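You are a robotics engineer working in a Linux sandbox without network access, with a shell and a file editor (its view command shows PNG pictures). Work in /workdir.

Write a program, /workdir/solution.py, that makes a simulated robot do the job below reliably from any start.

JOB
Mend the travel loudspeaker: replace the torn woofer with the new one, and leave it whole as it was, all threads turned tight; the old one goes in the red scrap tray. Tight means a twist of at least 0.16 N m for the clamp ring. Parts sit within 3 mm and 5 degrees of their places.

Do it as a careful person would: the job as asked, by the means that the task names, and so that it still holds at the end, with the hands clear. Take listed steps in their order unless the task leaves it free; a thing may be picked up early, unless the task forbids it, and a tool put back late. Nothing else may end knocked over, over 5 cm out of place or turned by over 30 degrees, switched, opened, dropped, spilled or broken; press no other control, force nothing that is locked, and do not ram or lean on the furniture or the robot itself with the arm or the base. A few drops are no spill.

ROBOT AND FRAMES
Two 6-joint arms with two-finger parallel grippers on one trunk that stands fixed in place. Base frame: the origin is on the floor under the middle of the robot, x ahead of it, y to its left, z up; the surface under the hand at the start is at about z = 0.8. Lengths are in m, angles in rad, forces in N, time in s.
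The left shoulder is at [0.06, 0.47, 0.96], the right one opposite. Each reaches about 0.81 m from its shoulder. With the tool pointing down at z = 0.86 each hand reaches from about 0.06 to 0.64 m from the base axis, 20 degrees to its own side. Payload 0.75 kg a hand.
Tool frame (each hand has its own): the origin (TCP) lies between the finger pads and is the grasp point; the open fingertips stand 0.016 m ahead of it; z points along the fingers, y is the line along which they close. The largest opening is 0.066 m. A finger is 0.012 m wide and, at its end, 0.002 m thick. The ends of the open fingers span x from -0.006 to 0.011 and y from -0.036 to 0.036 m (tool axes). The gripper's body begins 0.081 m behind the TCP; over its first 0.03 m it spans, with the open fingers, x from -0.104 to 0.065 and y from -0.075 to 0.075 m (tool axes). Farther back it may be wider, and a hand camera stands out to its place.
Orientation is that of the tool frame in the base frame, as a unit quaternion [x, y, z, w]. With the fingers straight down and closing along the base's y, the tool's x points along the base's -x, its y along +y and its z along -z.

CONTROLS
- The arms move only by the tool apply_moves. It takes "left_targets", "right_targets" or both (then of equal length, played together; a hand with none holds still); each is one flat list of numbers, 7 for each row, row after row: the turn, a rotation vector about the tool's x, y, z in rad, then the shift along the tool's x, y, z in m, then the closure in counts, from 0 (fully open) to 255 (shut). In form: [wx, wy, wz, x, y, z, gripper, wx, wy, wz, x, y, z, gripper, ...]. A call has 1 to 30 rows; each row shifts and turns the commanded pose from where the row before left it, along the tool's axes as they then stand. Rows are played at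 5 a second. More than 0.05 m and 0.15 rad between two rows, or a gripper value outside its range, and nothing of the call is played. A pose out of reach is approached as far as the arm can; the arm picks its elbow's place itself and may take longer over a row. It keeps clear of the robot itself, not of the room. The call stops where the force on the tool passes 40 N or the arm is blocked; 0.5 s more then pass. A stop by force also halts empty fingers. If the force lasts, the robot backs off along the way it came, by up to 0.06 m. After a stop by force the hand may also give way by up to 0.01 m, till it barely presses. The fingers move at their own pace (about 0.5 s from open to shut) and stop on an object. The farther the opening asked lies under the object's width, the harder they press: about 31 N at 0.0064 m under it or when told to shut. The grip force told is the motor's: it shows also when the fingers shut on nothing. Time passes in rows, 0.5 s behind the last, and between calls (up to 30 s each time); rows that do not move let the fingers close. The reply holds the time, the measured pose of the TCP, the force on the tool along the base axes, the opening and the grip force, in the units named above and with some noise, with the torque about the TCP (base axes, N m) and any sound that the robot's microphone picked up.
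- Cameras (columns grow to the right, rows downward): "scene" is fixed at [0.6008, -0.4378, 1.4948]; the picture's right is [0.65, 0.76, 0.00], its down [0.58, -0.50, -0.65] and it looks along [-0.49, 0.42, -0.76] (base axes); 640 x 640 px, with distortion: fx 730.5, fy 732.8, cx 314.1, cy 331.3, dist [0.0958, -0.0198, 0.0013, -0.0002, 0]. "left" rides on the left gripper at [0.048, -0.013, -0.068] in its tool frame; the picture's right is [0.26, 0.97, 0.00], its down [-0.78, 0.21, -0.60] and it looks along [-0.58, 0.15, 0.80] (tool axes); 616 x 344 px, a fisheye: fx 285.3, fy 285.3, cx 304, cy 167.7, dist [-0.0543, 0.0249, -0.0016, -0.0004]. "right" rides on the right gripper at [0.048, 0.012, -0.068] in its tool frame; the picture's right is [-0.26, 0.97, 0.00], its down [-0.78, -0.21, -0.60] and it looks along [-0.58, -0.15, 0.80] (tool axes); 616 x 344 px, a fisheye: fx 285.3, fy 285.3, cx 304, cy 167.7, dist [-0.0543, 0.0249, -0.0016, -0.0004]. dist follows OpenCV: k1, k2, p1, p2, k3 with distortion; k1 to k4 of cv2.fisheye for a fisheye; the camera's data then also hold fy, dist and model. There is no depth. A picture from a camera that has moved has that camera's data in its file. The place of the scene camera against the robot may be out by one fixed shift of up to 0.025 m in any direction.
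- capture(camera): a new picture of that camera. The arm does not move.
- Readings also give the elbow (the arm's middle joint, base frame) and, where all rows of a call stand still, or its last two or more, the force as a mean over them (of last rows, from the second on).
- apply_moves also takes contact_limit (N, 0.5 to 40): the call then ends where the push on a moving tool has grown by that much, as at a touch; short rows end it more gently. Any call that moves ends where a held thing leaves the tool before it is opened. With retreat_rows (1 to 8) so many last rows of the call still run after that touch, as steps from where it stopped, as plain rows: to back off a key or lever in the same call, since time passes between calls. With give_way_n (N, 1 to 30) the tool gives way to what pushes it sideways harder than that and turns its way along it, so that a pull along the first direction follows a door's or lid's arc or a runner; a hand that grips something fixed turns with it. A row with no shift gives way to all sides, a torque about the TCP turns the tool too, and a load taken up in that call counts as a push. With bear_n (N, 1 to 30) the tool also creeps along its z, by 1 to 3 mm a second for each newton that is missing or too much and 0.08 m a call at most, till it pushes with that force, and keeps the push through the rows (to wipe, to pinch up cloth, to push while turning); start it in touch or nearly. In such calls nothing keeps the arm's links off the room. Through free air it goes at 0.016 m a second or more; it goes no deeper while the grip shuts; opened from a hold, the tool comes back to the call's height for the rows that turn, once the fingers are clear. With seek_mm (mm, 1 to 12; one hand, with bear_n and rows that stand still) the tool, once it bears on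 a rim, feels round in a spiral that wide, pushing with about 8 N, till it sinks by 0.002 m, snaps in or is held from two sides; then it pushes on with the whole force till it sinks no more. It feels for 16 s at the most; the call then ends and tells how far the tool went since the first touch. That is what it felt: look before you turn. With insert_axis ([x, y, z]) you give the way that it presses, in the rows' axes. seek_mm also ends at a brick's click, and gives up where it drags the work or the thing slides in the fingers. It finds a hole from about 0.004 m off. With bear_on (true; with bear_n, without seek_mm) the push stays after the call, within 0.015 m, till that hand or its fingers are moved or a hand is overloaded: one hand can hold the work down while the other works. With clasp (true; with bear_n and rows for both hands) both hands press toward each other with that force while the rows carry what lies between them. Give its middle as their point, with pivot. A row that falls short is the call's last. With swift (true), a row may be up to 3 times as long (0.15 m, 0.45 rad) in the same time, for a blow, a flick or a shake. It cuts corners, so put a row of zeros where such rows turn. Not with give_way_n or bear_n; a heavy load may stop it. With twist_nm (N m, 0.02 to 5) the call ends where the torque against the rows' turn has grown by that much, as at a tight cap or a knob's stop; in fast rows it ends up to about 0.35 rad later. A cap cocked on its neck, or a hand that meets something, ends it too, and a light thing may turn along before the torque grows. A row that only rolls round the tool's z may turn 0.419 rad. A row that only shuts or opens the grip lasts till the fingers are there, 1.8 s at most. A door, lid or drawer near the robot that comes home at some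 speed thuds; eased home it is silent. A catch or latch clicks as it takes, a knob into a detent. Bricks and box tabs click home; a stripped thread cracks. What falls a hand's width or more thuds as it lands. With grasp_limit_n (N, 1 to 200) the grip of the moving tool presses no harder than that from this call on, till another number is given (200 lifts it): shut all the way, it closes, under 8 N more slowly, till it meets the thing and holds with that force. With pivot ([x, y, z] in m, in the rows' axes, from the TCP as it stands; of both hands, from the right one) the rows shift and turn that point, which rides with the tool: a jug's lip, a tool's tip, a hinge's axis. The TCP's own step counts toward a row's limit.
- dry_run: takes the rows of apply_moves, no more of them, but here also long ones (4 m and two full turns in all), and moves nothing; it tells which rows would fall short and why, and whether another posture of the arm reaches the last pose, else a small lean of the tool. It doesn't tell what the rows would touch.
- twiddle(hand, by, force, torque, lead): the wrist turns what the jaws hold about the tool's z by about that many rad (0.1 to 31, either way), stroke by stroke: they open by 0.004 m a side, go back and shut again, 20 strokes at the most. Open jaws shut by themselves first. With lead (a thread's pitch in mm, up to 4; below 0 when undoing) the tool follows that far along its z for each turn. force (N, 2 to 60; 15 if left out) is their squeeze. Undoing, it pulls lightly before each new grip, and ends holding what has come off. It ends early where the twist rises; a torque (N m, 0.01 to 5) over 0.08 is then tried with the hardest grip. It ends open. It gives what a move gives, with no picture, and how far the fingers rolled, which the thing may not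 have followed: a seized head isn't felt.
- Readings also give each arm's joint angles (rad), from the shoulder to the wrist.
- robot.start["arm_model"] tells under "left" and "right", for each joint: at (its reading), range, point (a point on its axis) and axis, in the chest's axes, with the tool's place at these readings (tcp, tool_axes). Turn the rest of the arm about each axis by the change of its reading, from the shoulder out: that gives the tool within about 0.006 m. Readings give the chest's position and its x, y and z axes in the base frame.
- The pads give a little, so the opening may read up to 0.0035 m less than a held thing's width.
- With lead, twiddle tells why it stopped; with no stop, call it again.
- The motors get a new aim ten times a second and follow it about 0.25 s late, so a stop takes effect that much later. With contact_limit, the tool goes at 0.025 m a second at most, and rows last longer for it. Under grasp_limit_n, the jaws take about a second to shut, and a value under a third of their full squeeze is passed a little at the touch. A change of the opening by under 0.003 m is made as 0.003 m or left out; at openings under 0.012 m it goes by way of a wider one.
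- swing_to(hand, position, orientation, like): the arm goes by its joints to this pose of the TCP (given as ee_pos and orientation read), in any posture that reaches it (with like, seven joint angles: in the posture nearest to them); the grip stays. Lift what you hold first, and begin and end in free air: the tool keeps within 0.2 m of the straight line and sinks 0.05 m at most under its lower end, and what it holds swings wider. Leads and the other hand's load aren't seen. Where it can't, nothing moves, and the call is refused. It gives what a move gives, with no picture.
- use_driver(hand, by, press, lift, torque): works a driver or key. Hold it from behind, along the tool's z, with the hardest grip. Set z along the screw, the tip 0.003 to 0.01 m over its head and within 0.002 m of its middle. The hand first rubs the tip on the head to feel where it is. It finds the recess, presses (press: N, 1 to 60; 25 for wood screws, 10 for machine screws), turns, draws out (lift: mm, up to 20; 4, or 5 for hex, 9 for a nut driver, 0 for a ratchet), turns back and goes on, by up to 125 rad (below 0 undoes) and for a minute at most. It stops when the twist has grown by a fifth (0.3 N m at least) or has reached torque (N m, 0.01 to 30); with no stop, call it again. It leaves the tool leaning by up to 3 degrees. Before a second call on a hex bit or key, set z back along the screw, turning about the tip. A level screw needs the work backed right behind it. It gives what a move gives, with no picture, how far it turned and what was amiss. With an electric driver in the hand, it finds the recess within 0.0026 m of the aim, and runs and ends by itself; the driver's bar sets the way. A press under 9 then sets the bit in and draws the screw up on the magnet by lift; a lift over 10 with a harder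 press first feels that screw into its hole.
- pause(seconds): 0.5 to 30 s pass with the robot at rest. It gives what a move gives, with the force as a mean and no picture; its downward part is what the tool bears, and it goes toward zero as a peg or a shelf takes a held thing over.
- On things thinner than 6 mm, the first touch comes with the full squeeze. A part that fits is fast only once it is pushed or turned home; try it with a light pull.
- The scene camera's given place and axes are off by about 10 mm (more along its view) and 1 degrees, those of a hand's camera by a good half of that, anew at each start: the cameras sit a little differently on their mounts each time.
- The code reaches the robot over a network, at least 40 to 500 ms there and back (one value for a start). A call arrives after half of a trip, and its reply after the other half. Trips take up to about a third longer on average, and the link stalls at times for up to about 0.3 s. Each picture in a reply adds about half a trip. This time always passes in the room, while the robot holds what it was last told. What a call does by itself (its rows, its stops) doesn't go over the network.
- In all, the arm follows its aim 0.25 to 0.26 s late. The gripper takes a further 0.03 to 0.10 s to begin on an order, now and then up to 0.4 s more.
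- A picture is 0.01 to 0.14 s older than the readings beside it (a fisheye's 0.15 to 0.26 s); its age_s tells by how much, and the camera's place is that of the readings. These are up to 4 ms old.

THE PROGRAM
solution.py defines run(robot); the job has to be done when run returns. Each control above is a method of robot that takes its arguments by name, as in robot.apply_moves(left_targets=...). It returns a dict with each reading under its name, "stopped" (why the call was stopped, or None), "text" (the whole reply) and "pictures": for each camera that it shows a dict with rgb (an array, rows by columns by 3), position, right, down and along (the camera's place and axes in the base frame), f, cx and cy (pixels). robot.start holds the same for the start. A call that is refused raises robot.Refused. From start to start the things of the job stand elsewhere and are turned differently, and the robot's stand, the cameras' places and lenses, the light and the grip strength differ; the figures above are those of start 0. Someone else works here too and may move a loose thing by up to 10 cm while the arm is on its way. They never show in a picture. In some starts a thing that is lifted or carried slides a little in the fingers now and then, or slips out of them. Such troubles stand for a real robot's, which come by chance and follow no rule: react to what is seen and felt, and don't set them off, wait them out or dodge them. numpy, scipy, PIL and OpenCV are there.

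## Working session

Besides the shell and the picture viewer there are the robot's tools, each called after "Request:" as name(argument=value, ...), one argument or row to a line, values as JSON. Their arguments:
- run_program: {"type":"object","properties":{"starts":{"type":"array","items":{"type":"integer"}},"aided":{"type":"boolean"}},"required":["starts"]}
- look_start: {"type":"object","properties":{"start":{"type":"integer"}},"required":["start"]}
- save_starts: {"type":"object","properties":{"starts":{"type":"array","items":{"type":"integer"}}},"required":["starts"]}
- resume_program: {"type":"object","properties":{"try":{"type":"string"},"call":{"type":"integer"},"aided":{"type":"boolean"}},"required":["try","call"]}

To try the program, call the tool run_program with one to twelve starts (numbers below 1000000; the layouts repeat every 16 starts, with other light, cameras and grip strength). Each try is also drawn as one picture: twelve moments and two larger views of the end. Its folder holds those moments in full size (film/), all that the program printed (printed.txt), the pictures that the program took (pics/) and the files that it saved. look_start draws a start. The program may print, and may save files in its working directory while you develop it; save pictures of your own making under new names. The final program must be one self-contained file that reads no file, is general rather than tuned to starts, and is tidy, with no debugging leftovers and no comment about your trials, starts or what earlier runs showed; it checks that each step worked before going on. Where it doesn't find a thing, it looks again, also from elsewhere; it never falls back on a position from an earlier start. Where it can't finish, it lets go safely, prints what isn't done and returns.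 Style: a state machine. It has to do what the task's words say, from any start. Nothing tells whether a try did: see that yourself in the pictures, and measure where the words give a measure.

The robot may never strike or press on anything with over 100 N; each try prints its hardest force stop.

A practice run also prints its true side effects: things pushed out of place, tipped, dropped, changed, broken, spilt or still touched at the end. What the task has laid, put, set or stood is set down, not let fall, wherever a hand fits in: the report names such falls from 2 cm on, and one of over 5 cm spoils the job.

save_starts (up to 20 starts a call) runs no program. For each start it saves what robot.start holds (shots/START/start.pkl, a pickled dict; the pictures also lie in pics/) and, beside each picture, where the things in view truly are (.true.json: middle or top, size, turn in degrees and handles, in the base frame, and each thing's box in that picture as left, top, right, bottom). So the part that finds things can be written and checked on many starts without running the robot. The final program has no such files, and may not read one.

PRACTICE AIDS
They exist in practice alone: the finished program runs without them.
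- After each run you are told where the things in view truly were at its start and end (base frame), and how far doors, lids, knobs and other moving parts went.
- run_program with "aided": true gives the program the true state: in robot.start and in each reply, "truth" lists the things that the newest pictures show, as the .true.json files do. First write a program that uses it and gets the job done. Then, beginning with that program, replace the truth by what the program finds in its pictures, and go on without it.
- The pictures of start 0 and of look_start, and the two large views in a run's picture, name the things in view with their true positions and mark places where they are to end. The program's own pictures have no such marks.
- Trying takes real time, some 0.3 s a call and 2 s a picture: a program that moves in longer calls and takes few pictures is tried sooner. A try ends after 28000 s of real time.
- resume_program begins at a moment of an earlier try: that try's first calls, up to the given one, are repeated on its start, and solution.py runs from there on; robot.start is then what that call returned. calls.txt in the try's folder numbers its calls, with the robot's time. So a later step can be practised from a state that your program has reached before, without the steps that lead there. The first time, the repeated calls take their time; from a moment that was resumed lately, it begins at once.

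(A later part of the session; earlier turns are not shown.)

```bash
cd /workdir && cat dev/src/00_head.py && cat dev/src/70_repair.py
```

```text
"""Replaces the woofer of a travel loudspeaker, as a state machine (see Repair, at the end).

The arms' readings are off by millimetres and degrees, so every step is aimed by the hand cameras:
the speaker's case serves as the landmark from which the errors of the readings are learned.
"""
from collections import Counter
from dataclasses import dataclass
from enum import Enum
from functools import cached_property
from itertools import islice

import cv2
import numpy as np
from scipy import ndimage, signal
from scipy.spatial.transform import Rotation

TABLE = 0.8


# ---------------------------------------------------------------- planning

UPRIGHT_REACH = 0.568       # from the shoulder, with the fingers straight down
LEANING_REACH = 0.71
NEAREST_WORK = 0.25         # clear of the robot's trunk and of the bench's edge
LABEL_SPOTS = [np.array([x, 0.004, CASE_TOP]) for x in (0.043, 0.053)]


def plan_move(cell, part, source, targets):
    """The easiest stance for taking the part from which it can be brought to one of the targets, or None."""
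    plans = []
    for hand in cell.hands:
        for lean in LEANS if upright(source) else FULL_LEANS:
            for take in hand.grasps(part, source, [lean])[:8]:
                give = hand.placing(part, held_frame(take.tool, source), targets, take.q)
                if give:
                    take.cost += give.cost
                    plans.append(take)
    return easiest(plans)


def can_be_righted(cell, part, frame):
    """Whether a hand has room to take the part, lying like that, with a full lean toward its top."""
    grasps = (grasp for hand in cell.hands for grasp in hand.grasps(part, frame, FULL_LEANS[-2:]) if grasp.room > 0.012)
    return upright(frame) or any(-grasp.tool[:3, 2] @ frame[:3, 2] > np.cos(tilt_of(frame) - 0.7) for grasp in grasps)


def scrap_poses(tray, source):
    """Poses of the torn woofer on the tray's floor: upright, or tilted as it is at the source."""
    floor = apply(tray, Z * (TRAY_FLOOR - TRAY.height))
    return resting(TORN, floor) + ([] if upright(source) else resting(TORN, floor, tilt_of(source)))


def plan_pull(cell):
    """Stances for one hand round the grille and the other on the label, and the spot on the label."""
    plans = []
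    for puller in cell.hands:
        grips = puller.grasps(GRILLE, cell.seat(GRILLE), FULL_LEANS)
        for spot in LABEL_SPOTS:
            holds = puller.other.presses(apply(cell.case, spot), FULL_LEANS, cell.solids([SPEAKER]))
            for grip in grips if holds else ():
                gaps = ball_gap(grip.balls, np.array([hold.balls for hold in holds]))
                costs = [0.5 * hold.cost for hold in holds] + 60 * np.maximum(0.022 - gaps, 0) + 20 * spot[0]
                if gaps[costs.argmin()] > 0.012:
                    plans.append((grip.cost + costs.min(), grip, holds[costs.argmin()], spot))
    return min(plans, key=lambda plan: plan[0])[1:] if plans else None


def overreach(cell, places):
    """By how much the arms would fall short of their work, were the case's axis at each of these places."""
    short = np.min([hand.stretch(places) for hand in cell.hands], axis=0) - UPRIGHT_REACH
    short = np.maximum(short, NEAREST_WORK - places[..., 0])
    if cell.untouched(GRILLE):
        label = places + cell.case[:3, :3] @ LABEL_SPOTS[0]
        both = [np.maximum(hand.stretch(places), hand.other.stretch(label)) for hand in cell.hands]
        short = np.maximum(short, np.min(both, axis=0) - LEANING_REACH)
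    return short


def plan_slide(cell, spare):
    """The least shift of the case over bare bench that brings it within reach."""
    shifts = grid(span(0.1, MAP_STEP), span(0.1, MAP_STEP), [0.0])
    shifts = shifts[overreach(cell, cell.case[:3, 3] + shifts) < -spare]
    rim = apply(cell.case, rounded_rim(*CASE_ENDS, CASE_HALF_WIDTH, CASE_CORNER)[0][::4])
    room = np.min([solid.distance(rim + shifts[:, None]) for solid in cell.solids([SPEAKER, NECK])], axis=(0, 2))
    return shifts[(np.linalg.norm(shifts, axis=1) + 5 * np.maximum(0.015 - room, 0)).argmin()]


# ---------------------------------------------------------------- the job

CASE_PRESS = 22.0           # N, with which one hand holds the case down while the other pulls the grille
ROCKING = np.r_[[0 * Z], np.repeat(circle(8) * 0.8, 2, axis=0), [0 * Z]]    # N m; a straight pull jams the grille
STROKE = 2.8                # the wrist rolls this far to either side in a stroke
RING_THREAD = 6.6 * np.pi   # the ring is free after this much of a turn
RING_TWIST = 0.21           # N m, beyond the friction of the wrist
RELEASE_HEIGHT = 0.009
SWEEP = grid([0.3, 0.5], [-0.3, -0.1, 0.1, 0.3], [TABLE])


@dataclass
class Play:
    """How far a thing may be from its place: below, above and aside (m), and its tilt and turn (degrees)."""
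    below: float
    above: float
    aside: float
    tilt: float
    turn: float = 360

    def allows(self, miss):
        return (-self.below < miss[2, 3] < self.above and np.hypot(*miss[:2, 3]) < self.aside
                and tilt_of(miss) < np.radians(self.tilt) and abs(yaw_of(miss)) < np.radians(self.turn))


SEATED = {GRILLE: Play(0.002, 0.012, 0.003, 8), RING: Play(0.002, THREAD_LENGTH + 0.002, 0.002, 5),
          TORN: Play(0.006, 0.006, 0.005, 12), NEW: Play(0.004, 0.004, 0.003, 7)}
ON_NECK = Play(0.006, 0.012, 0.006, 12)
RING_TIGHT = Play(0.002, 0.003, 0.002, 5)
GRILLE_SNAPPED = Play(0.0015, 0.001, 0.002, 3)
GRILLE_HOME = Play(0.0015, 0.0006, 0.002, 3)
STILL = Play(0.01, 0.01, 0.003, 5, 2)
AT_HOME = Play(0.01, 0.01, 0.03, 5, 22)
PATIENCE = 16               # for one state; a pass counts as 1, a failure as 3


class State(Enum):
    SEARCH = "find a thing"
    CALIBRATE = "calibrate the arms"
    PUT_DOWN = "set down what a hand holds"
    STAND_UP = "stand a fallen part on the bench"
    SLIDE = "slide the speaker within reach"
    PULL_GRILLE = "pull the grille off"
    UNSCREW = "unscrew the clamp ring"
    SCRAP = "put the torn woofer in the scrap tray"
    INSERT = "put the new woofer in"
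    SEAT_RING = "set the clamp ring on its thread"
    TIGHTEN = "turn the clamp ring tight"
    FIT_GRILLE = "set the grille on"
    PRESS_GRILLE = "press the grille home"
    SLIDE_BACK = "slide the speaker back"
    CHECK = "check the work"


class Repair:
    """The state machine. Each state does one step and checks it; the next state follows from where the things are."""

    def __init__(self, robot):
        self.robot = robot
        self.cell = Cell(robot)
        self.hands = self.cell.hands
        self.seated = set()         # the parts that were seen to sit right in the case
        self.fastened = set()       # those of them that were then turned tight or pressed home
        self.checked = False
        self.home = None            # where the case stood at first
        self.stood = None           # where it stood while the ring was last known to be tight
        self.spare = 0.0            # how far inside the arms' reach the case has to stand
        self.threaded = RING_THREAD
        self.ring_press = 10.0      # N; keeps the case from turning with the ring

    def due(self):
        """The states that are still to be gone through, in their order."""
        cell, where = self.cell, self.cell.where
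        self.seated = seated = {part for part in self.seated if where[part] is Place.CASE}
        self.fastened = fastened = self.fastened & seated
        found = where[SPEAKER] is not Place.UNKNOWN
        rules = [(State.PUT_DOWN, any(hand.part for hand in self.hands)),
                 (State.SEARCH, not found),
                 (State.CALIBRATE, self.home is None),
                 (State.SEARCH, Place.UNKNOWN in where.values()),
                 (State.STAND_UP, any(map(cell.astray, (GRILLE, RING, NEW)))),
                 (State.SLIDE, found and GRILLE not in fastened and overreach(cell, cell.case[:3, 3]) > 0.008 - self.spare),
                 (State.PULL_GRILLE, where[GRILLE] is Place.CASE and not (RING in fastened and GRILLE in seated)),
                 (State.UNSCREW, where[RING] is Place.CASE and not {NEW, RING} <= seated),
                 (State.SCRAP, where[TORN] is not Place.TRAY),
                 (State.INSERT, NEW not in seated),
                 (State.SEAT_RING, RING not in seated),
                 (State.TIGHTEN, RING not in fastened),
                 (State.FIT_GRILLE, GRILLE not in seated),
                 (State.PRESS_GRILLE, GRILLE not in fastened),
                 (State.SLIDE_BACK, self.home is not None and not AT_HOME.allows(inverse(self.home) @ cell.case)),
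                 (State.CHECK, not self.checked)]
        return list(dict.fromkeys(state for state, is_due in rules if is_due))

    def run(self):
        effort = Counter()
        for hand in self.hands:
            hand.relax()
        while (due := self.due()) and effort[due[0]] < PATIENCE:
            effort[due[0]] += 1 if self.step(due[0]) else 3
        if due:
            self.give_up()
            print("Not done: " + "; ".join(state.value for state in due) + ".")
        else:
            print("The loudspeaker is mended.")

    def step(self, state):
        if self.attempt(getattr(self, state.name.lower()), state.value):
            return True
        for hand in self.hands:
            hand.shunned.append(hand.q)
        self.recover()
        return False

    @staticmethod
    def attempt(action, purpose="draw back"):
        """Whether the action works. A refused call, or a picture that no sense can be made of, fails it like any trouble."""
        try:
            action()
            return True
        except Exception as trouble:
            print(f"{purpose}: {trouble}")
            return False

    def recover(self):
        """Bring both hands clear, keeping only what they carry."""
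        for hand in self.hands:
            self.attempt(hand.draw_back)
        if self.hands[0].gap_to_other([self.hands[0].q]) < 0.05:
            self.attempt(min(self.hands, key=lambda hand: hand.opening + bool(hand.part)).park)
        for hand in self.hands:
            if not hand.part:
                self.attempt(lambda: hand.set_opening(WIDEST))
        self.cell.case_may_have_moved(0.01)

    def give_up(self):
        for hand in self.hands:
            if hand.part:
                self.attempt(hand.put_down_here)
        for hand in self.hands:
            self.attempt(hand.park)

    def nearest(self, point):
        return min(self.hands, key=lambda hand: hand.stretch(point))

    # ------------------------------------------------ finding things

    def search_views(self, part):
        last = self.cell.frame_of(part)
        if last is None:
            yield self.cell.scene()
        elif self.nearest(last[:3, 3]).go_to_view(last[:3, 3], 0.24):
            yield self.nearest(last[:3, 3]).look()
        for hand in self.hands:
            hand.park()
        yield self.cell.scene()
        for point in SWEEP:
            if self.nearest(point).go_to_view(point, 0.28):
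                yield self.nearest(point).look()

    def search(self):
        cell = self.cell
        part = next(part for part, place in cell.where.items() if place is Place.UNKNOWN)
        for view in self.search_views(part):
            if part in cell.handled:
                for clue in cell.clues(view, part):
                    frame = self.nearest(clue[:3, 3]).inspect(part, clue)
                    if frame is not None:
                        self.judge(part, inverse(cell.seat(part)) @ frame)
                        return
            elif seen := find_case(view, cell.case_outline()) if part is SPEAKER else cell.spot(view, part):
                cell.note(part, seen.frame)
                return
        if part is NEW:
            cell.handled.add(NEW)       # it may have fallen over
        raise Trouble(f"the {part.name} is nowhere to be seen")

    def judge(self, part, miss):
        """Keep in mind where the part is, given its pose against its seat.
        A ring or grille that is askew on the neck may have caught there, so it has to come off the way it did at first."""
        right = SEATED[part].allows(miss)
        self.seated = self.seated | {part} if right else self.seated - {part}
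        if right or (part in (RING, GRILLE) and ON_NECK.allows(miss)):
            self.cell.where[part] = Place.CASE
        else:
            self.cell.note(part, self.cell.seat(part) @ miss)

    def calibrate(self):
        """Each hand finds its camera's place from its fingers, and its reading errors from views of the case."""
        cell = self.cell
        for hand in self.hands:
            pictures, postures = [self.robot.start["pictures"][hand.name]], []
            for distance in (0.22, 0.19, 0.17, 0.2, 0.24, 0.18):
                if not hand.go_to_view(apply(cell.case, CASE_MIDDLE + Z * CASE_TOP), distance, postures):
                    break
                postures.append(hand.q.copy())
                pictures.append(hand.picture())
                mount = find_mount(pictures, hand.stated_mount, hand.opening)
                if mount is not None:
                    hand.mount = mount
                    view = View(pictures[-1], hand.tool() @ hand.mount)
                    if cell.sight_case(hand, view, 0.02 if hand.sightings else 0.045) is None:
                        cell.lose(SPEAKER)
                    cell.map_bench(view)
                    cell.notice(view)
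                if hand.sightings >= 3:
                    break
        if not all(hand.sightings for hand in self.hands):
            raise Trouble("a hand has not seen both its fingers and the case")
        self.home = cell.case

    # ------------------------------------------------ moving things

    def put_down(self):
        for hand in self.hands:
            if hand.part:
                hand.other.park()
                hand.put_down([hand])

    def stand_up(self):
        """A part that can't be righted as it lies takes more passes: it is first laid on its edge, or on open bench."""
        cell = self.cell
        part = next(filter(cell.astray, (GRILLE, RING, NEW)))
        source = cell.frames[part]
        for tilt in (0.0, ON_EDGE, tilt_of(source)):
            for spot in islice(cell.free_spots(part, [self.nearest(source[:3, 3])]), 8):
                if stance := plan_move(cell, part, source, resting(part, spot, tilt)):
                    stance.hand.pick(part, stance)
                    stance.hand.put_down([stance.hand], lambda poses: [each for each in poses if can_be_righted(cell, part, each)])
                    cell.where[part] = Place.UNKNOWN
                    return
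        raise Trouble(f"no hand can take the {part.name} as it lies")

    def fetch(self, part, targets):
        """Pick the part up for these targets; where no hand reaches both ends, it is handed over by way of the bench."""
        cell = self.cell
        stance = plan_move(cell, part, cell.frame_of(part), targets)
        if stance is None:
            relay = easiest(grasp for hand in self.hands for grasp in hand.grasps(part, cell.frame_of(part), FULL_LEANS))
            if relay:
                relay.hand.pick(part, relay)
                relay.hand.put_down(self.hands, lambda poses: plan_move(cell, part, poses[0], targets) and poses)
                stance = plan_move(cell, part, cell.frame_of(part), targets)
        if stance is None:
            raise Trouble(f"the {part.name} is out of reach")
        stance.hand.pick(part, stance)
        return stance.hand

    def sight_seat(self, hand, yaw, reach):
        """The seat of the held part, by sight, turned to that yaw."""
        known, seat = self.cell.seat(hand.part), hand.sight_case(reach)[0] @ pose(Z * hand.part.seat)
        if apart(known[:3, 3], seat[:3, 3]) > reach:
            raise Trouble("the speaker has moved")
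        return flat_pose(*seat[:3, 3], yaw)

    def aim_at_case(self, hand, targets, height):
        """Bring the held part that much over its seat, by sight; returns the seat's pose."""
        yaw = yaw_of(hand.bring_over(targets, height + 0.008))
        for reach in (0.03, 0.012):
            seat = self.sight_seat(hand, yaw, reach)
            hand.settle(hand.holding_at(seat, height), 0.0012, 0.002)
        return seat

    def drag_case(self, goal):
        """Slide the case over the bench to that pose, by its outermost part."""
        cell, part = self.cell, self.cell.outermost()
        way = goal @ inverse(cell.case)
        stance = easiest(grasp for hand in self.hands for grasp in hand.grasps(part, cell.frame_of(part), LEANS)
                         if posture_ok(hand.joints_for(way @ grasp.tool, grasp.q)))
        if stance is None:
            raise Trouble("no hand can slide the speaker")
        hand = stance.hand
        hand.other.park()
        hand.reach_for(part, stance)
        hand.clasp(part)
        held = inverse(hand.tool()) @ cell.case
        beyond = 0.003 * unit(gap(goal, cell.case)[:3])
        try:
            hand.move(shifted(goal, beyond) @ inverse(held), 0.005, rest=1)
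        finally:
            cell.note(SPEAKER, hand.tool() @ held)
        hand.release()
        hand.rise()
        cell.sight_case(hand, hand.look(), 0.03)

    def slide(self):
        self.drag_case(shifted(self.cell.case, plan_slide(self.cell, self.spare)))

    def slide_back(self):
        self.drag_case(self.home)

    # ------------------------------------------------ taking the speaker apart

    def pull_grille(self):
        cell = self.cell
        plan = plan_pull(cell)
        if plan is None:
            self.spare += 0.015
            raise Trouble("the hands can't both reach the speaker")
        grip, hold, spot = plan
        puller, holder = grip.hand, hold.hand
        puller.park()
        known, axes = cell.case, hold.tool[:3, :3]
        holder.hover(hold.tool, 0.04)
        case, _ = holder.sight_case(0.03)
        if apart(case[:3, 3], known[:3, 3]) > 0.01:
            raise Trouble("the speaker has moved")
        holder.set_opening(0.0)
        holder.touch(placed(apply(case, spot), axes, lowest_corner(axes)))
        holder.push(-Z * CASE_PRESS)
        frame = puller.reach_for(GRILLE, grip)
        puller.clasp(GRILLE)
        start = puller.tool()
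        self.prise(puller, frame[:3, 3])
        puller.take_up(GRILLE, inverse(start) @ frame)
        puller.check_grip()
        holder.rise()
        holder.park()
        holder.set_opening(WIDEST)
        puller.check_load(puller.look())
        puller.put_down([puller, self.nearest(cell.case[:3, 3])])

    def prise(self, puller, top):
        """Rock the grille round, pulling ever harder, till it comes and can be lifted without catching."""
        start, puller.heard = puller.tool(), ""
        for force in (5, 7, 9, 11, 13, 15, 17, 19):
            puller.push(Z * force, top, ROCKING)
            if "pop" in puller.heard or puller.tool()[2, 3] > start[2, 3] + 0.008:
                puller.move(shifted(start, Z * 0.035), 0.005, rest=1)
                if puller.force[2] > -7.5:
                    return
        raise Trouble("the grille has not come off")

    def grip_ring(self, worker, roll):
        """Take the ring squarely from above, with the wrist at that roll, and bear down on it; returns its pose."""
        cell = self.cell
        if worker.holds(RING):
            worker.release()
            worker.rise(RING.grip + 0.01)
            worker.roll_to(roll)
            cell.case_may_have_moved(0.003)
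        else:
            worker.other.park()
            self.over_ring(worker, roll, 0.025)
        for _ in range(3):
            ring = worker.sight(RING, 0.03)
            grasp = grasp_pose(RING, ring, hand_axes(heading_of(worker.tool()), 0), 0.001)
            if apart(grasp[:3, 3], worker.tool()[:3, 3]) < 0.008:
                worker.move(shifted(grasp, Z * (RING.grip + 0.006)), rest=1)
                worker.settle(grasp)
                worker.clasp(RING)
                worker.push(-Z * self.ring_press)
                return worker.gripped(RING, ring)
            if overreach(cell, cell.case[:3, 3]) > 0.008:
                break
            self.over_ring(worker, roll, 0.015)
        raise Trouble("the speaker has moved")

    def over_ring(self, worker, roll, height):
        top = shifted(self.cell.seat(RING), Z * (RING.grip + height))
        q = worker.joints_for(grasp_pose(RING, top, hand_axes(0, 0), 0.0))
        worker.travel(None if q is None else np.r_[q[:5], roll])

    def unscrew(self):
        worker = self.nearest(self.cell.case[:3, 3])
        for _ in range(8):
            ring = self.grip_ring(worker, STROKE if self.threaded else 0.0)
            if self.threaded:
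                stroke = np.clip(self.threaded, 2.2, 2 * STROKE)
                begun = self.break_loose(worker, ring) if self.threaded == RING_THREAD else 0.0
                worker.screw(ring[:3, 3], begun - stroke)
                self.threaded = max(self.threaded - stroke, 0.0)
            if not self.threaded:
                if self.lift_ring(worker, ring):
                    worker.put_down([worker])
                    return
                self.threaded = np.pi
        raise Trouble("the ring does not come free")

    def break_loose(self, worker, ring):
        """Undo the ring slowly until it runs lightly; returns how far it has turned."""
        worker.screw(ring[:3, 3], -0.35, 0.04)
        twists = []
        for _ in range(3):
            worker.screw(ring[:3, 3], -0.08, 0.04)
            twists.append(abs(worker.torque[2]))
        if np.mean(twists) > 0.22:
            self.press_harder()
            raise Trouble("the case turns with the ring")
        return 0.35 + 0.08 * len(twists)

    def lift_ring(self, worker, ring):
        """Lift the ring off its thread; if the case comes along, set it back."""
        cell = self.cell
        ring, start = worker.gripped(RING, ring), worker.tool()
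        worker.move(shifted(start, Z * 0.012), 0.002, rest=1)
        lift, view = worker.tool() @ inverse(start), worker.look()
        outline = case_outline(NECK, [(RING, lift @ ring)])
        standing, lifted = (fit_outline(view, case, outline, spread(0.002, 0.002, 3, 5)) for case in (cell.case, lift @ cell.case))
        if lifted and lifted.frame[2, 3] > TABLE + 0.005 and lifted.support > 10 + (standing.support if standing else 0):
            worker.move(start, 0.002, rest=1)
            return False
        worker.take_up(RING, inverse(start) @ ring)
        worker.rise(0.018)
        worker.check_load(worker.look())
        return True

    def scrap(self):
        cell = self.cell
        hand = self.fetch(TORN, scrap_poses(cell.frames[TRAY], cell.frame_of(TORN)))
        for _ in range(3):
            known = cell.frames[TRAY]
            target = hand.bring_over(scrap_poses(known, hand.load()), 0.035)
            view = hand.look()
            hand.check_load(view)
            shift = gap(hand.sight(TRAY, 0.03, view), known)[:3]
            if np.linalg.norm(shift) < 0.015:
                hand.lower(shifted(target, shift))
                hand.let_go()
                hand.rise()
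                hand.sight(TORN, 0.015)
                return
        raise Trouble("the tray keeps moving")

    # ------------------------------------------------ putting it together

    def sits_right(self, hand, part, play):
        """Whether the part is that near its seat; if it doesn't seem so, a second look from elsewhere decides."""
        for again in (False, True):
            if again:
                hand.go_to_view(self.cell.seat(part)[:3, 3], 0.14, [hand.q])
            case, view = hand.sight_case()
            seat = case @ pose(Z * part.seat)
            seen = see_part(view, part, seat, 0.01, 0.003, 5)
            if seen and play.allows(inverse(seat) @ seen.frame):
                if part is RING and not shows_cone(view, case @ pose(Z * NEW.seat)):
                    self.cell.lose(NEW)
                return True
        return False

    def check_seat(self, hand, part):
        if not self.sits_right(hand, part, SEATED[part]):
            self.cell.lose(part)
        self.seated.add(part)

    def insert(self):
        targets = turns_of(self.cell.seat(NEW))
        hand = self.fetch(NEW, targets)
        hand.lower(self.aim_at_case(hand, targets, 0.023), 0.0007)
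        hand.let_go()
        self.cell.where[NEW] = Place.CASE
        hand.rise(0.015)
        self.check_seat(hand, NEW)

    def ease_on(self, hand, seat, height):
        """Let the ring or grille slide out of a light grip just over the neck: it finds its seat best by itself."""
        part = hand.part
        hand.settle(hand.holding_at(seat, height), 0.0007, 0.0015)
        hand.squeeze(2)
        for _ in range(3):
            seat = self.sight_seat(hand, yaw_of(seat), 0.008)
            if apart(seat[:3, 3], hand.load()[:3, 3]) < 0.0007:
                break
            hand.settle(hand.holding_at(seat, height), 0.0005, 0.0015)
        hand.loosen()
        hand.part, self.cell.where[part] = None, Place.CASE
        self.cell.case_may_have_moved(0.003)

    def seat_ring(self):
        targets = turns_of(self.cell.seat(RING))
        hand = self.fetch(RING, targets)
        self.ease_on(hand, self.aim_at_case(hand, targets, THREAD_LENGTH + 0.02), THREAD_LENGTH + RELEASE_HEIGHT)
        hand.rise(0.008)
        self.check_seat(hand, RING)

    def tighten(self):
        worker = self.nearest(self.cell.case[:3, 3])
        friction = worker.roll_friction()
        for _ in range(7):
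            ring = self.grip_ring(worker, -STROKE)
            if worker.screw(ring[:3, 3], 2 * STROKE, twist_nm=0.12) and self.try_twist(worker, friction):
                self.threaded = RING_THREAD
                worker.release()
                worker.rise(0.02)
                if not self.sits_right(worker, RING, RING_TIGHT):
                    self.seated -= {RING, NEW}
                    raise Trouble("the ring is tight before it is down, so it or the woofer sits askew")
                self.fastened.add(RING)
                self.stood = self.cell.case
                return
        self.seated.discard(RING)
        raise Trouble("the ring has not taken the thread")

    def try_twist(self, worker, friction):
        """Turn the ring on in small steps; tells whether it takes the full twist at several of them."""
        ring, firm = self.grip_ring(worker, 0.0), 0
        for _ in range(16):
            worker.screw(ring[:3, 3], 0.045)
            firm += worker.torque[2] - friction > RING_TWIST
            if firm == 4:
                return True
        self.press_harder()
        return False

    def press_harder(self):
        self.ring_press = min(self.ring_press + 3, 18)

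    def fit_grille(self):
        targets = turns_of(self.cell.seat(GRILLE), 6)
        hand = self.fetch(GRILLE, targets)
        seat = self.aim_at_case(hand, targets, 0.025)
        self.stood = self.cell.case
        self.ease_on(hand, seat, RELEASE_HEIGHT)
        hand.rise(0.022)
        self.check_seat(hand, GRILLE)

    def press_grille(self):
        cell = self.cell
        if not STILL.allows(inverse(self.stood) @ cell.case):
            self.fastened.discard(RING)
            raise Trouble("the case has been jolted, which can loosen the ring")
        top = cell.seat(GRILLE)[:3, 3]
        stance = easiest(press for hand in self.hands for press in hand.presses(top, LEANS, cell.solids([SPEAKER, NECK])))
        if stance is None:
            raise Trouble("the grille is out of reach")
        hand, axes = stance.hand, stance.tool[:3, :3]
        hand.other.park()
        hand.hover(stance.tool, 0.03)
        top = hand.sight(GRILLE, 0.03)[:3, 3]
        hand.set_opening(0.0)
        hand.touch(placed(top, axes, TIP))
        hand.heard = ""
        for force in range(12, 40, 4):
            hand.push(-Z * force, top)
            if "snap" in hand.heard:
                break
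        hand.rise()
        hand.set_opening(WIDEST)
        if not self.sits_right(hand, GRILLE, GRILLE_SNAPPED if "snap" in hand.heard else GRILLE_HOME):
            self.seated.discard(GRILLE)
            raise Trouble("the grille has not gone home")
        self.fastened.add(GRILLE)

    def check(self):
        """A last look at the tray, since others work here too; then the hands go clear."""
        cell = self.cell
        hand = self.nearest(cell.frames[TRAY][:3, 3])
        if hand.go_to_view(cell.frames[TRAY][:3, 3], 0.2):
            view = hand.look()
            hand.sight(TRAY, 0.03, view)
            hand.sight(TORN, 0.03, view)
        for hand in self.hands:
            hand.park()
        self.checked = cell.where[TORN] is Place.TRAY


def run(robot):
    Repair(robot).run()
```

Request:
run_program(
  starts=[100,101,102,103,104,105,106,107,108,109,110,111],
)

```text
start 100: the program ran to its end; ended at 871 s after 434 calls; force stops 0; side effects: none; picture: runs/087_start100/film.png
truly, at the start (base frame, m): travel loudspeaker middle [0.527, 0.093, 0.824], turned -115.0 degrees; new woofer middle [0.39, -0.08, 0.812], turned -119.0 degrees; clamp ring middle [0.54, 0.121, 0.851], turned -115.0 degrees; round grille middle [0.54, 0.121, 0.852], turned -115.0 degrees; torn woofer middle [0.54, 0.121, 0.843], turned -115.0 degrees; red scrap tray top [0.44, 0.24, 0.804], turned -87.0 degrees; scrap tray middle [0.44, 0.24, 0.812], turned -87.0 degrees
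truly, at the end (base frame, m): travel loudspeaker middle [0.526, 0.092, 0.824], turned -116.0 degrees; new woofer middle [0.539, 0.119, 0.843], turned -75.0 degrees; clamp ring middle [0.539, 0.12, 0.851], turned -42.0 degrees; round grille middle [0.539, 0.12, 0.852], turned -113.0 degrees; torn woofer middle [0.442, 0.238, 0.816], turned 0.0 degrees; red scrap tray top [0.44, 0.24, 0.804], turned -87.0 degrees; scrap tray middle [0.44, 0.24, 0.812], turned -87.0 degrees
truly, parts that move: glue drying box power key slides from 0 (shut) to 2 (open) mm: -0 at the start, -0 to -0 on the way, -0 at the end
The loudspeaker is mended.

start 101: the program ran to its end; ended at 688 s after 404 calls; force stops 0; side effects: none; picture: runs/087_start101/film.png
truly, at the start (base frame, m): travel loudspeaker middle [0.327, -0.013, 0.824], turned -65.0 degrees; new woofer middle [0.236, -0.193, 0.812], turned -7.0 degrees; clamp ring middle [0.314, 0.015, 0.851], turned -65.0 degrees; round grille middle [0.314, 0.015, 0.852], turned -65.0 degrees; torn woofer middle [0.314, 0.015, 0.843], turned -65.0 degrees; red scrap tray top [0.29, 0.19, 0.804], turned -87.0 degrees; scrap tray middle [0.29, 0.19, 0.812], turned -87.0 degrees; index card middle [0.54, 0.215, 0.801], turned 0.0 degrees; bottom cover middle [0.601, -0.05, 0.802], turned -88.0 degrees; fault note middle [0.61, 0.07, 0.802], turned -82.0 degrees; rubber stamp middle [0.645, 0.185, 0.833], turned -90.0 degrees; screw tray middle [0.55, -0.355, 0.804], turned -90.0 degrees; battery link middle [0.574, -0.389, 0.804], turned -82.0 degrees; right-channel speaker middle [0.652, -0.342, 0.805], turned -90.0 degrees; ink pad middle [0.7, 0.245, 0.805], turned -90.0 degrees
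truly, at the end (base frame, m): travel loudspeaker middle [0.327, -0.012, 0.824], turned -64.0 degrees; new woofer middle [0.314, 0.016, 0.843], turned -11.0 degrees; clamp ring middle [0.314, 0.016, 0.851], turned -141.0 degrees; round grille middle [0.314, 0.016, 0.852], turned -63.0 degrees; torn woofer middle [0.293, 0.187, 0.816], turned -30.0 degrees; red scrap tray top [0.29, 0.19, 0.804], turned -87.0 degrees; screw tray middle [0.55, -0.355, 0.804], turned -90.0 degrees; battery link middle [0.574, -0.389, 0.804], turned -82.0 degrees; scrap tray middle [0.29, 0.19, 0.812], turned -87.0 degrees; laptop middle [0.613, -0.65, 0.813], turned -90.0 degrees; laptop lid middle [0.611, -0.65, 0.802], turned to -0.0 degrees (shut 0.0, open 125.0); index card middle [0.54, 0.215, 0.801], turned 0.0 degrees; right-channel speaker middle [0.652, -0.342, 0.805], turned -90.0 degrees; port board middle [0.682, -0.492, 0.817], turned -90.0 degrees; left-channel speaker middle [0.634, -0.703, 0.825], turned -59.0 degrees
truly, parts that move: laptop lid turns from 0 (shut) to 125 (open) degrees: -0 at the start, -0 to -0 on the way, -0 at the end; glue drying box power key slides from 0 (shut) to 2 (open) mm: -0 at the start, -0 to -0 on the way, -0 at the end
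The loudspeaker is mended.

start 102: the program ran to its end; ended at 632 s after 318 calls; force stops 0; side effects: none; picture: runs/087_start102/film.png
truly, at the start (base frame, m): travel loudspeaker middle [0.36, -0.161, 0.824], turned -75.0 degrees; new woofer middle [0.262, -0.065, 0.812], turned 167.0 degrees; clamp ring middle [0.352, -0.132, 0.851], turned -75.0 degrees; round grille middle [0.352, -0.132, 0.852], turned -75.0 degrees; torn woofer middle [0.352, -0.132, 0.843], turned -75.0 degrees; red scrap tray top [0.326, 0.034, 0.804], turned 96.0 degrees; scrap tray middle [0.326, 0.034, 0.812], turned 96.0 degrees; fault note middle [0.61, 0.07, 0.802], turned -82.0 degrees; index card middle [0.54, 0.215, 0.801], turned 0.0 degrees; bottom cover middle [0.601, -0.05, 0.802], turned -88.0 degrees; rubber stamp middle [0.645, 0.185, 0.833], turned -90.0 degrees; screw tray middle [0.55, -0.355, 0.804], turned -90.0 degrees; battery link middle [0.574, -0.389, 0.804], turned -82.0 degrees
truly, at the end (base frame, m): travel loudspeaker middle [0.36, -0.162, 0.824], turned -74.0 degrees; new woofer middle [0.423, -0.15, 0.817], turned -71.0 degrees; clamp ring middle [0.276, -0.183, 0.808], turned -45.0 degrees; round grille middle [0.403, -0.055, 0.81], turned -90.0 degrees; torn woofer middle [0.327, 0.037, 0.816], turned -124.0 degrees; red scrap tray top [0.326, 0.034, 0.804], turned 96.0 degrees; screw tray middle [0.55, -0.355, 0.804], turned -90.0 degrees; battery link middle [0.574, -0.389, 0.804], turned -82.0 degrees; laptop middle [0.613, -0.65, 0.813], turned -90.0 degrees; laptop lid middle [0.611, -0.65, 0.802], turned to -0.0 degrees (shut 0.0, open 125.0); port board middle [0.682, -0.492, 0.817], turned -90.0 degrees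; right-channel speaker middle [0.652, -0.342, 0.805], turned -90.0 degrees; index card middle [0.54, 0.215, 0.801], turned 0.0 degrees; left-channel speaker middle [0.634, -0.703, 0.825], turned -59.0 degrees
truly, parts that move: laptop lid turns from 0 (shut) to 125 (open) degrees: -0 at the start, -0 to -0 on the way, -0 at the end; glue drying box power key slides from 0 (shut) to 2 (open) mm: -0 at the start, -0 to -0 on the way, -0 at the end; glue drying box lid turns from 0 (shut) to 100 (open) degrees: -0 at the start, -0 to -0 on the way, -0 at the end
put the new woofer in: the right arm was stopped in row 9 (right hand): the held thing left the tool
put the new woofer in: the right arm was stopped in row 6 (right hand): the held thing left the tool
stand a fallen part on the bench: no hand can take the new woofer as it lies
stand a fallen part on the bench: no hand can take the new woofer as it lies
stand a fallen part on the bench: no hand can take the new woofer as it lies
stand a fallen part on the bench: no hand can take the new woofer as it lies
stand a fallen part on the bench: no hand can take the new woofer as it lies
Not done: stand a fallen part on the bench; put the new woofer in; set the clamp ring on its thread; turn the clamp ring tight; set the grille on; press the grille home; check the work.

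start 103: the program ran to its end; ended at 646 s after 395 calls; force stops 0; side effects: none; picture: runs/087_start103/film.png
truly, at the start (base frame, m): travel loudspeaker middle [0.281, -0.079, 0.824], turned -51.0 degrees; new woofer middle [0.247, -0.197, 0.812], turned 12.0 degrees; clamp ring middle [0.261, -0.055, 0.851], turned -51.0 degrees; round grille middle [0.261, -0.055, 0.852], turned -51.0 degrees; torn woofer middle [0.262, -0.055, 0.843], turned -51.0 degrees; red scrap tray top [0.29, 0.14, 0.804], turned -87.0 degrees; scrap tray middle [0.29, 0.14, 0.812], turned -87.0 degrees; index card middle [0.54, 0.165, 0.801], turned 0.0 degrees; fault note middle [0.61, 0.02, 0.802], turned -82.0 degrees; rubber stamp middle [0.645, 0.135, 0.833], turned -90.0 degrees; bottom cover middle [0.601, -0.1, 0.802], turned -88.0 degrees; screw tray middle [0.55, -0.405, 0.804], turned -90.0 degrees; battery link middle [0.574, -0.439, 0.804], turned -82.0 degrees; right-channel speaker middle [0.652, -0.392, 0.805], turned -90.0 degrees; ink pad middle [0.7, 0.195, 0.805], turned -90.0 degrees
truly, at the end (base frame, m): travel loudspeaker middle [0.286, -0.081, 0.824], turned -46.0 degrees; new woofer middle [0.263, -0.059, 0.843], turned 55.0 degrees; clamp ring middle [0.264, -0.059, 0.851], turned -5.0 degrees; round grille middle [0.264, -0.059, 0.852], turned -42.0 degrees; torn woofer middle [0.292, 0.139, 0.816], turned -119.0 degrees; red scrap tray top [0.29, 0.14, 0.804], turned -87.0 degrees; screw tray middle [0.55, -0.405, 0.804], turned -90.0 degrees; battery link middle [0.574, -0.439, 0.804], turned -82.0 degrees; right-channel speaker middle [0.652, -0.392, 0.805], turned -90.0 degrees; laptop middle [0.613, -0.7,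 0.813], turned -90.0 degrees; port board middle [0.682, -0.542, 0.817], turned -90.0 degrees; scrap tray middle [0.29, 0.14, 0.812], turned -87.0 degrees; laptop lid middle [0.611, -0.7, 0.802], turned to -0.0 degrees (shut 0.0, open 125.0); index card middle [0.54, 0.165, 0.801], turned 0.0 degrees
truly, parts that move: laptop lid turns from 0 (shut) to 125 (open) degrees: -0 at the start, -0 to -0 on the way, -0 at the end
The loudspeaker is mended.

start 104: the program ran to its end; ended at 703 s after 419 calls; force stops 0; side effects: none; picture: runs/087_start104/film.png
truly, at the start (base frame, m): travel loudspeaker middle [0.359, -0.045, 0.824], turned -19.0 degrees; new woofer middle [0.354, -0.183, 0.812], turned 61.0 degrees; clamp ring middle [0.33, -0.035, 0.851], turned -19.0 degrees; round grille middle [0.33, -0.035, 0.852], turned -19.0 degrees; torn woofer middle [0.33, -0.035, 0.843], turned -19.0 degrees; red scrap tray top [0.29, 0.19, 0.804], turned -87.0 degrees; scrap tray middle [0.29, 0.19, 0.812], turned -87.0 degrees; bottom cover middle [0.601, -0.05, 0.802], turned -88.0 degrees; index card middle [0.54, 0.215, 0.801], turned 0.0 degrees; screw tray middle [0.55, -0.355, 0.804], turned -90.0 degrees; fault note middle [0.61, 0.07, 0.802], turned -82.0 degrees; rubber stamp middle [0.645, 0.185, 0.833], turned -90.0 degrees; right-channel speaker middle [0.652, -0.342, 0.805], turned -90.0 degrees
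truly, at the end (base frame, m): travel loudspeaker middle [0.358, -0.044, 0.824], turned -19.0 degrees; new woofer middle [0.329, -0.033, 0.843], turned 72.0 degrees; clamp ring middle [0.328, -0.034, 0.851], turned 80.0 degrees; round grille middle [0.328, -0.034, 0.852], turned -21.0 degrees; torn woofer middle [0.292, 0.19, 0.816], turned -121.0 degrees; red scrap tray top [0.29, 0.19, 0.804], turned -87.0 degrees; screw tray middle [0.55, -0.355, 0.804], turned -90.0 degrees; battery link middle [0.574, -0.389, 0.804], turned -82.0 degrees; scrap tray middle [0.29, 0.19, 0.812], turned -87.0 degrees; laptop middle [0.613, -0.65, 0.813], turned -90.0 degrees; laptop lid middle [0.611, -0.65, 0.802], turned to -0.0 degrees (shut 0.0, open 125.0); index card middle [0.54, 0.215, 0.801], turned 0.0 degrees; right-channel speaker middle [0.652, -0.342, 0.805], turned -90.0 degrees; left-channel speaker middle [0.634, -0.703, 0.825], turned -59.0 degrees
truly, parts that move: laptop lid turns from 0 (shut) to 125 (open) degrees: -0 at the start, -0 to -0 on the way, -0 at the end; glue drying box power key slides from 0 (shut) to 2 (open) mm: -0 at the start, -0 to -0 on the way, -0 at the end
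set the grille on: the grille is not where it was
The loudspeaker is mended.

start 105: the program ran to its end; ended at 741 s after 434 calls; force stops 0; side effects: none; picture: runs/087_start105/film.png
truly, at the start (base frame, m): travel loudspeaker middle [0.503, 0.066, 0.824], turned -94.0 degrees; new woofer middle [0.41, -0.143, 0.812], turned 23.0 degrees; clamp ring middle [0.505, 0.097, 0.851], turned -94.0 degrees; round grille middle [0.505, 0.097, 0.852], turned -94.0 degrees; torn woofer middle [0.505, 0.097, 0.843], turned -94.0 degrees; red scrap tray top [0.39, 0.19, 0.804], turned -87.0 degrees; scrap tray middle [0.39, 0.19, 0.812], turned -87.0 degrees; index card middle [0.64, 0.215, 0.801], turned 0.0 degrees; bottom cover middle [0.701, -0.05, 0.802], turned -88.0 degrees
truly, at the end (base frame, m): travel loudspeaker middle [0.488, 0.081, 0.824], turned -93.0 degrees; new woofer middle [0.49, 0.112, 0.843], turned 71.0 degrees; clamp ring middle [0.49, 0.112, 0.851], turned -20.0 degrees; round grille middle [0.49, 0.112, 0.852], turned -93.0 degrees; torn woofer middle [0.392, 0.189, 0.816], turned -60.0 degrees; red scrap tray top [0.391, 0.19, 0.804], turned -87.0 degrees; scrap tray middle [0.391, 0.19, 0.812], turned -87.0 degrees; screw tray middle [0.65, -0.355, 0.804], turned -90.0 degrees; battery link middle [0.674, -0.389, 0.804], turned -82.0 degrees; laptop middle [0.713, -0.65, 0.813], turned -90.0 degrees
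truly, parts that move: glue drying box power key slides from 0 (shut) to 2 (open) mm: -0 at the start, -0 to -0 on the way, -0 at the end
The loudspeaker is mended.

start 106: the program ran to its end; ended at 684 s after 376 calls; force stops 0; side effects: none; picture: runs/087_start106/film.png
truly, at the start (base frame, m): travel loudspeaker middle [0.297, -0.164, 0.824], turned -97.0 degrees; new woofer middle [0.456, -0.228, 0.812], turned 34.0 degrees; clamp ring middle [0.3, -0.133, 0.851], turned -97.0 degrees; round grille middle [0.3, -0.133, 0.852], turned -97.0 degrees; torn woofer middle [0.3, -0.133, 0.843], turned -97.0 degrees; red scrap tray top [0.427, -0.083, 0.804], turned 130.0 degrees; scrap tray middle [0.427, -0.083, 0.812], turned 130.0 degrees; index card middle [0.59, 0.065, 0.801], turned 0.0 degrees; screw tray middle [0.6, -0.505, 0.804], turned -90.0 degrees; battery link middle [0.624, -0.539, 0.804], turned -82.0 degrees; fault note middle [0.66, -0.08, 0.802], turned -82.0 degrees; rubber stamp middle [0.695, 0.035, 0.833], turned -90.0 degrees; right-channel speaker middle [0.702, -0.492, 0.805], turned -90.0 degrees; bottom cover middle [0.651, -0.2, 0.802], turned -88.0 degrees
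truly, at the end (base frame, m): travel loudspeaker middle [0.294, -0.162, 0.824], turned -98.0 degrees; new woofer middle [0.299, -0.132, 0.843], turned 55.0 degrees; clamp ring middle [0.298, -0.132, 0.851], turned -113.0 degrees; round grille middle [0.298, -0.132, 0.852], turned -98.0 degrees; torn woofer middle [0.427, -0.081, 0.816], turned -89.0 degrees; red scrap tray top [0.427, -0.082, 0.804], turned 130.0 degrees; screw tray middle [0.6, -0.505, 0.804], turned -90.0 degrees; board screw middle [0.614, -0.478, 0.805], turned -50.0 degrees; board screw middle [0.614, -0.459, 0.805], turned -90.0 degrees; board screw middle [0.63, -0.463, 0.805], turned -10.0 degrees; battery link middle [0.624, -0.539, 0.804], turned -82.0 degrees; right-channel speaker middle [0.702, -0.492, 0.805], turned -90.0 degrees
truly, parts that move: glue drying box power key slides from 0 (shut) to 2 (open) mm: -0 at the start, -0 to -0 on the way, -0 at the end
The loudspeaker is mended.

start 107: the program ran to its end; ended at 702 s after 395 calls; force stops 0; side effects: none; picture: runs/087_start107/film.png
truly, at the start (base frame, m): travel loudspeaker middle [0.324, 0.084, 0.824], turned -91.0 degrees; new woofer middle [0.441, 0.09, 0.812], turned 146.0 degrees; clamp ring middle [0.324, 0.115, 0.851], turned -91.0 degrees; round grille middle [0.324, 0.115, 0.852], turned -91.0 degrees; torn woofer middle [0.324, 0.115, 0.843], turned -91.0 degrees; red scrap tray top [0.34, 0.24, 0.804], turned -87.0 degrees; scrap tray middle [0.34, 0.24, 0.812], turned -87.0 degrees; index card middle [0.59, 0.265, 0.801], turned 0.0 degrees; bottom cover middle [0.651, 0.0, 0.802], turned -88.0 degrees; rubber stamp middle [0.695, 0.235, 0.833], turned -90.0 degrees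; fault note middle [0.66, 0.12, 0.802], turned -82.0 degrees; screw tray middle [0.6, -0.305, 0.804], turned -90.0 degrees
truly, at the end (base frame, m): travel loudspeaker middle [0.323, 0.086, 0.824], turned -93.0 degrees; new woofer middle [0.324, 0.117, 0.843], turned 169.0 degrees; clamp ring middle [0.324, 0.117, 0.851], turned 4.0 degrees; round grille middle [0.324, 0.117, 0.852], turned -92.0 degrees; torn woofer middle [0.343, 0.238, 0.816], turned -60.0 degrees; red scrap tray top [0.34, 0.24, 0.804], turned -87.0 degrees; scrap tray middle [0.34, 0.24, 0.812], turned -87.0 degrees; screw tray middle [0.6, -0.305, 0.804], turned -90.0 degrees; laptop middle [0.663, -0.6, 0.813], turned -90.0 degrees; battery link middle [0.624, -0.339, 0.804], turned -82.0 degrees; index card middle [0.59, 0.265, 0.801], turned 0.0 degrees; board screw middle [0.614, -0.278, 0.805], turned -50.0 degrees; board screw middle [0.63, -0.282, 0.805], turned 30.0 degrees; laptop lid middle [0.661, -0.6, 0.802], turned to -0.0 degrees (shut 0.0, open 125.0); left-channel speaker middle [0.684, -0.653, 0.825], turned -59.0 degrees
truly, parts that move: laptop lid turns from 0 (shut) to 125 (open) degrees: -0 at the start, -0 to -0 on the way, -0 at the end; glue drying box power key slides from 0 (shut) to 2 (open) mm: -0 at the start, -0 to -0 on the way, -0 at the end
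The loudspeaker is mended.

start 108: the program ran to its end; ended at 972 s after 517 calls; force stops 0; side effects: none; picture: runs/087_start108/film.png
truly, at the start (base frame, m): travel loudspeaker middle [0.349, -0.016, 0.824], turned -83.0 degrees; new woofer middle [0.248, 0.019, 0.812], turned 157.0 degrees; clamp ring middle [0.345, 0.015, 0.851], turned -83.0 degrees; round grille middle [0.345, 0.015, 0.852], turned -83.0 degrees; torn woofer middle [0.345, 0.015, 0.843], turned -83.0 degrees; red scrap tray top [0.34, 0.14, 0.804], turned -87.0 degrees; scrap tray middle [0.34, 0.14, 0.812], turned -87.0 degrees; index card middle [0.59, 0.165, 0.801], turned 0.0 degrees; bottom cover middle [0.651, -0.1, 0.802], turned -88.0 degrees; fault note middle [0.66, 0.02, 0.802], turned -82.0 degrees; rubber stamp middle [0.695, 0.135, 0.833], turned -90.0 degrees
truly, at the end (base frame, m): travel loudspeaker middle [0.345, -0.013, 0.824], turned -87.0 degrees; new woofer middle [0.344, 0.017, 0.843], turned -178.0 degrees; clamp ring middle [0.344, 0.018, 0.851], turned -63.0 degrees; round grille middle [0.344, 0.018, 0.852], turned -88.0 degrees; torn woofer middle [0.342, 0.138, 0.816], turned -60.0 degrees; red scrap tray top [0.341, 0.138, 0.804], turned -87.0 degrees; screw tray middle [0.6, -0.405, 0.804], turned -90.0 degrees; battery link middle [0.624, -0.439, 0.804], turned -82.0 degrees; scrap tray middle [0.341, 0.138, 0.812], turned -87.0 degrees; right-channel speaker middle [0.702, -0.392, 0.805], turned -90.0 degrees; laptop middle [0.663, -0.7, 0.813], turned -90.0 degrees; port board middle [0.732, -0.542, 0.817], turned -90.0 degrees
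truly, parts that move: glue drying box power key slides from 0 (shut) to 2 (open) mm: -0 at the start, -0 to -0 on the way, -0 at the end; glue drying box lid turns from 0 (shut) to 100 (open) degrees: -0 at the start, -0 to -0 on the way, -0 at the end
put the new woofer in: the new woofer stands elsewhere than planned for
put the new woofer in: the new woofer is not where it was
put the new woofer in: the right arm was stopped in row 6 (right hand): the held thing left the tool
The loudspeaker is mended.

start 109: the program ran to its end; ended at 693 s after 451 calls; force stops 0; side effects: none; picture: runs/087_start109/film.png
truly, at the start (base frame, m): travel loudspeaker middle [0.495, -0.091, 0.824], turned -46.0 degrees; new woofer middle [0.378, -0.041, 0.812], turned 29.0 degrees; clamp ring middle [0.474, -0.068, 0.851], turned -46.0 degrees; round grille middle [0.474, -0.068, 0.852], turned -46.0 degrees; torn woofer middle [0.474, -0.068, 0.843], turned -46.0 degrees; red scrap tray top [0.475, 0.15, 0.804], turned 71.0 degrees; scrap tray middle [0.475, 0.15, 0.812], turned 71.0 degrees; index card middle [0.69, 0.215, 0.801], turned 0.0 degrees
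truly, at the end (base frame, m): travel loudspeaker middle [0.483, -0.102, 0.824], turned -42.0 degrees; new woofer middle [0.46, -0.081, 0.843], turned -75.0 degrees; clamp ring middle [0.46, -0.081, 0.851], turned -1.0 degrees; round grille middle [0.46, -0.081, 0.852], turned -43.0 degrees; torn woofer middle [0.476, 0.148, 0.816], turned 30.0 degrees; red scrap tray top [0.476, 0.15, 0.804], turned 71.0 degrees; scrap tray middle [0.476, 0.15, 0.812], turned 71.0 degrees; screw tray middle [0.7, -0.355, 0.804], turned -90.0 degrees
put the new woofer in: the new woofer stands elsewhere than planned for
The loudspeaker is mended.

start 110: the program ran to its end; ended at 695 s after 430 calls; force stops 0; side effects: none; picture: runs/087_start110/film.png
truly, at the start (base frame, m): travel loudspeaker middle [0.432, 0.021, 0.824], turned -139.0 degrees; new woofer middle [0.494, -0.107, 0.812], turned -63.0 degrees; clamp ring middle [0.456, 0.042, 0.851], turned -139.0 degrees; round grille middle [0.456, 0.042, 0.852], turned -139.0 degrees; torn woofer middle [0.456, 0.042, 0.843], turned -139.0 degrees; red scrap tray top [0.39, 0.24, 0.804], turned -87.0 degrees; scrap tray middle [0.39, 0.24, 0.812], turned -87.0 degrees; index card middle [0.64, 0.265, 0.801], turned 0.0 degrees
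truly, at the end (base frame, m): travel loudspeaker middle [0.418, 0.039, 0.824], turned -135.0 degrees; new woofer middle [0.44, 0.061, 0.843], turned -45.0 degrees; clamp ring middle [0.44, 0.061, 0.851], turned 58.0 degrees; round grille middle [0.44, 0.061, 0.852], turned -132.0 degrees; torn woofer middle [0.393, 0.238, 0.816], turned -32.0 degrees; red scrap tray top [0.39, 0.24, 0.804], turned -87.0 degrees; scrap tray middle [0.39, 0.24, 0.812], turned -87.0 degrees; screw tray middle [0.65, -0.305, 0.804], turned -90.0 degrees; battery link middle [0.674, -0.339, 0.804], turned -82.0 degrees; index card middle [0.64, 0.265, 0.801], turned 0.0 degrees; laptop middle [0.713, -0.6, 0.813], turned -90.0 degrees
truly, parts that move: glue drying box power key slides from 0 (shut) to 2 (open) mm: -0 at the start, -0 to -0 on the way, -0 at the end
The loudspeaker is mended.

start 111: the program ran to its end; ended at 714 s after 435 calls; force stops 0; side effects: none; picture: runs/087_start111/film.png
truly, at the start (base frame, m): travel loudspeaker middle [0.357, -0.253, 0.824], turned -103.0 degrees; new woofer middle [0.253, -0.205, 0.812], turned 77.0 degrees; clamp ring middle [0.364, -0.223, 0.851], turned -103.0 degrees; round grille middle [0.364, -0.223, 0.852], turned -103.0 degrees; torn woofer middle [0.364, -0.223, 0.843], turned -103.0 degrees; red scrap tray top [0.335, 0.01, 0.804], turned -33.0 degrees; screw tray middle [0.55, -0.455, 0.804], turned -90.0 degrees; battery link middle [0.574, -0.489, 0.804], turned -82.0 degrees; right-channel speaker middle [0.652, -0.442, 0.805], turned -90.0 degrees; port board middle [0.682, -0.592, 0.817], turned -90.0 degrees; five point driver middle [0.775, -0.431, 0.872], turned -90.0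 degrees
truly, at the end (base frame, m): travel loudspeaker middle [0.354, -0.249, 0.824], turned -105.0 degrees; new woofer middle [0.362, -0.219, 0.843], turned 91.0 degrees; clamp ring middle [0.362, -0.219, 0.851], turned 16.0 degrees; round grille middle [0.362, -0.219, 0.852], turned -104.0 degrees; torn woofer middle [0.338, 0.012, 0.816], turned -89.0 degrees; red scrap tray top [0.335, 0.01, 0.804], turned -33.0 degrees; screw tray middle [0.55, -0.455, 0.804], turned -90.0 degrees; battery link middle [0.574, -0.489, 0.804], turned -82.0 degrees; right-channel speaker middle [0.652, -0.442, 0.805], turned -90.0 degrees; port board middle [0.682, -0.592, 0.817], turned -90.0 degrees; laptop middle [0.613, -0.75, 0.813], turned -90.0 degrees
put the new woofer in: the new woofer is not where it was
The loudspeaker is mended.
```

```bash
cd /workdir && cp solution.py dev/solution_v087.py
ls runs/087_start102 runs/087_start102/pics | tail -40; tail -60 runs/087_start102/calls.txt | cut -c1-200
```

```text
246_right.json
246_right.png
248_right.json
248_right.png
257_right.json
257_right.png
260_right.json
260_right.png
272_right.json
272_right.png
274_right.json
274_right.png
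276_right.json
276_right.png
281_right.json
281_right.png
283_right.json
283_right.png
290_right.json
290_right.png
293_right.json
293_right.png
304_right.json
304_right.png
306_right.json
306_right.png
308_right.json
308_right.png
311_right.json
311_right.png
313_right.json
313_right.png
322_right.json
322_right.png
333_right.json
333_right.png
336_right.json
336_right.png
338_right.json
338_right.png
259 534.0 s apply_moves
260 535.0 s apply_moves
261 536.4 s apply_moves
262 537.4 s apply_moves
263 539.9 s apply_moves
264 543.2 s apply_moves
265 543.4 s capture
266 546.7 s apply_moves
267 546.8 s capture
268 551.0 s apply_moves
269 551.2 s capture
270 560.1 s apply_moves
271 560.3 s capture
272 561.5 s apply_moves
273 561.9 s capture
274 562.9 s swing_to
275 564.7 s apply_moves
276 565.8 s apply_moves
277 566.8 s apply_moves
278 567.9 s apply_moves
279 571.0 s apply_moves
280 572.2 s apply_moves
281 574.6 s apply_moves
282 574.8 s capture
283 577.3 s apply_moves
284 578.1 s swing_to
285 579.1 s swing_to
286 580.1 s apply_moves
287 581.2 s apply_moves
288 582.2 s apply_moves
289 583.7 s apply_moves
290 584.5 s apply_moves
291 585.4 s apply_moves
292 588.2 s apply_moves
293 588.4 s capture
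294 596.7 s apply_moves
295 596.8 s capture
296 600.1 s apply_moves
297 600.2 s capture
298 606.2 s swing_to
299 607.1 s swing_to
300 607.9 s apply_moves
301 608.8 s apply_moves
302 610.5 s swing_to
303 611.3 s swing_to
304 612.2 s apply_moves
305 613.0 s apply_moves
306 614.4 s swing_to
307 615.2 s swing_to
308 616.1 s apply_moves
309 617.0 s apply_moves
310 618.2 s swing_to
311 619.1 s swing_to
312 620.0 s apply_moves
313 620.8 s apply_moves
314 622.5 s swing_to
315 623.4 s swing_to
316 624.2 s apply_moves
317 625.1 s apply_moves
318 631.8 s apply_moves
```

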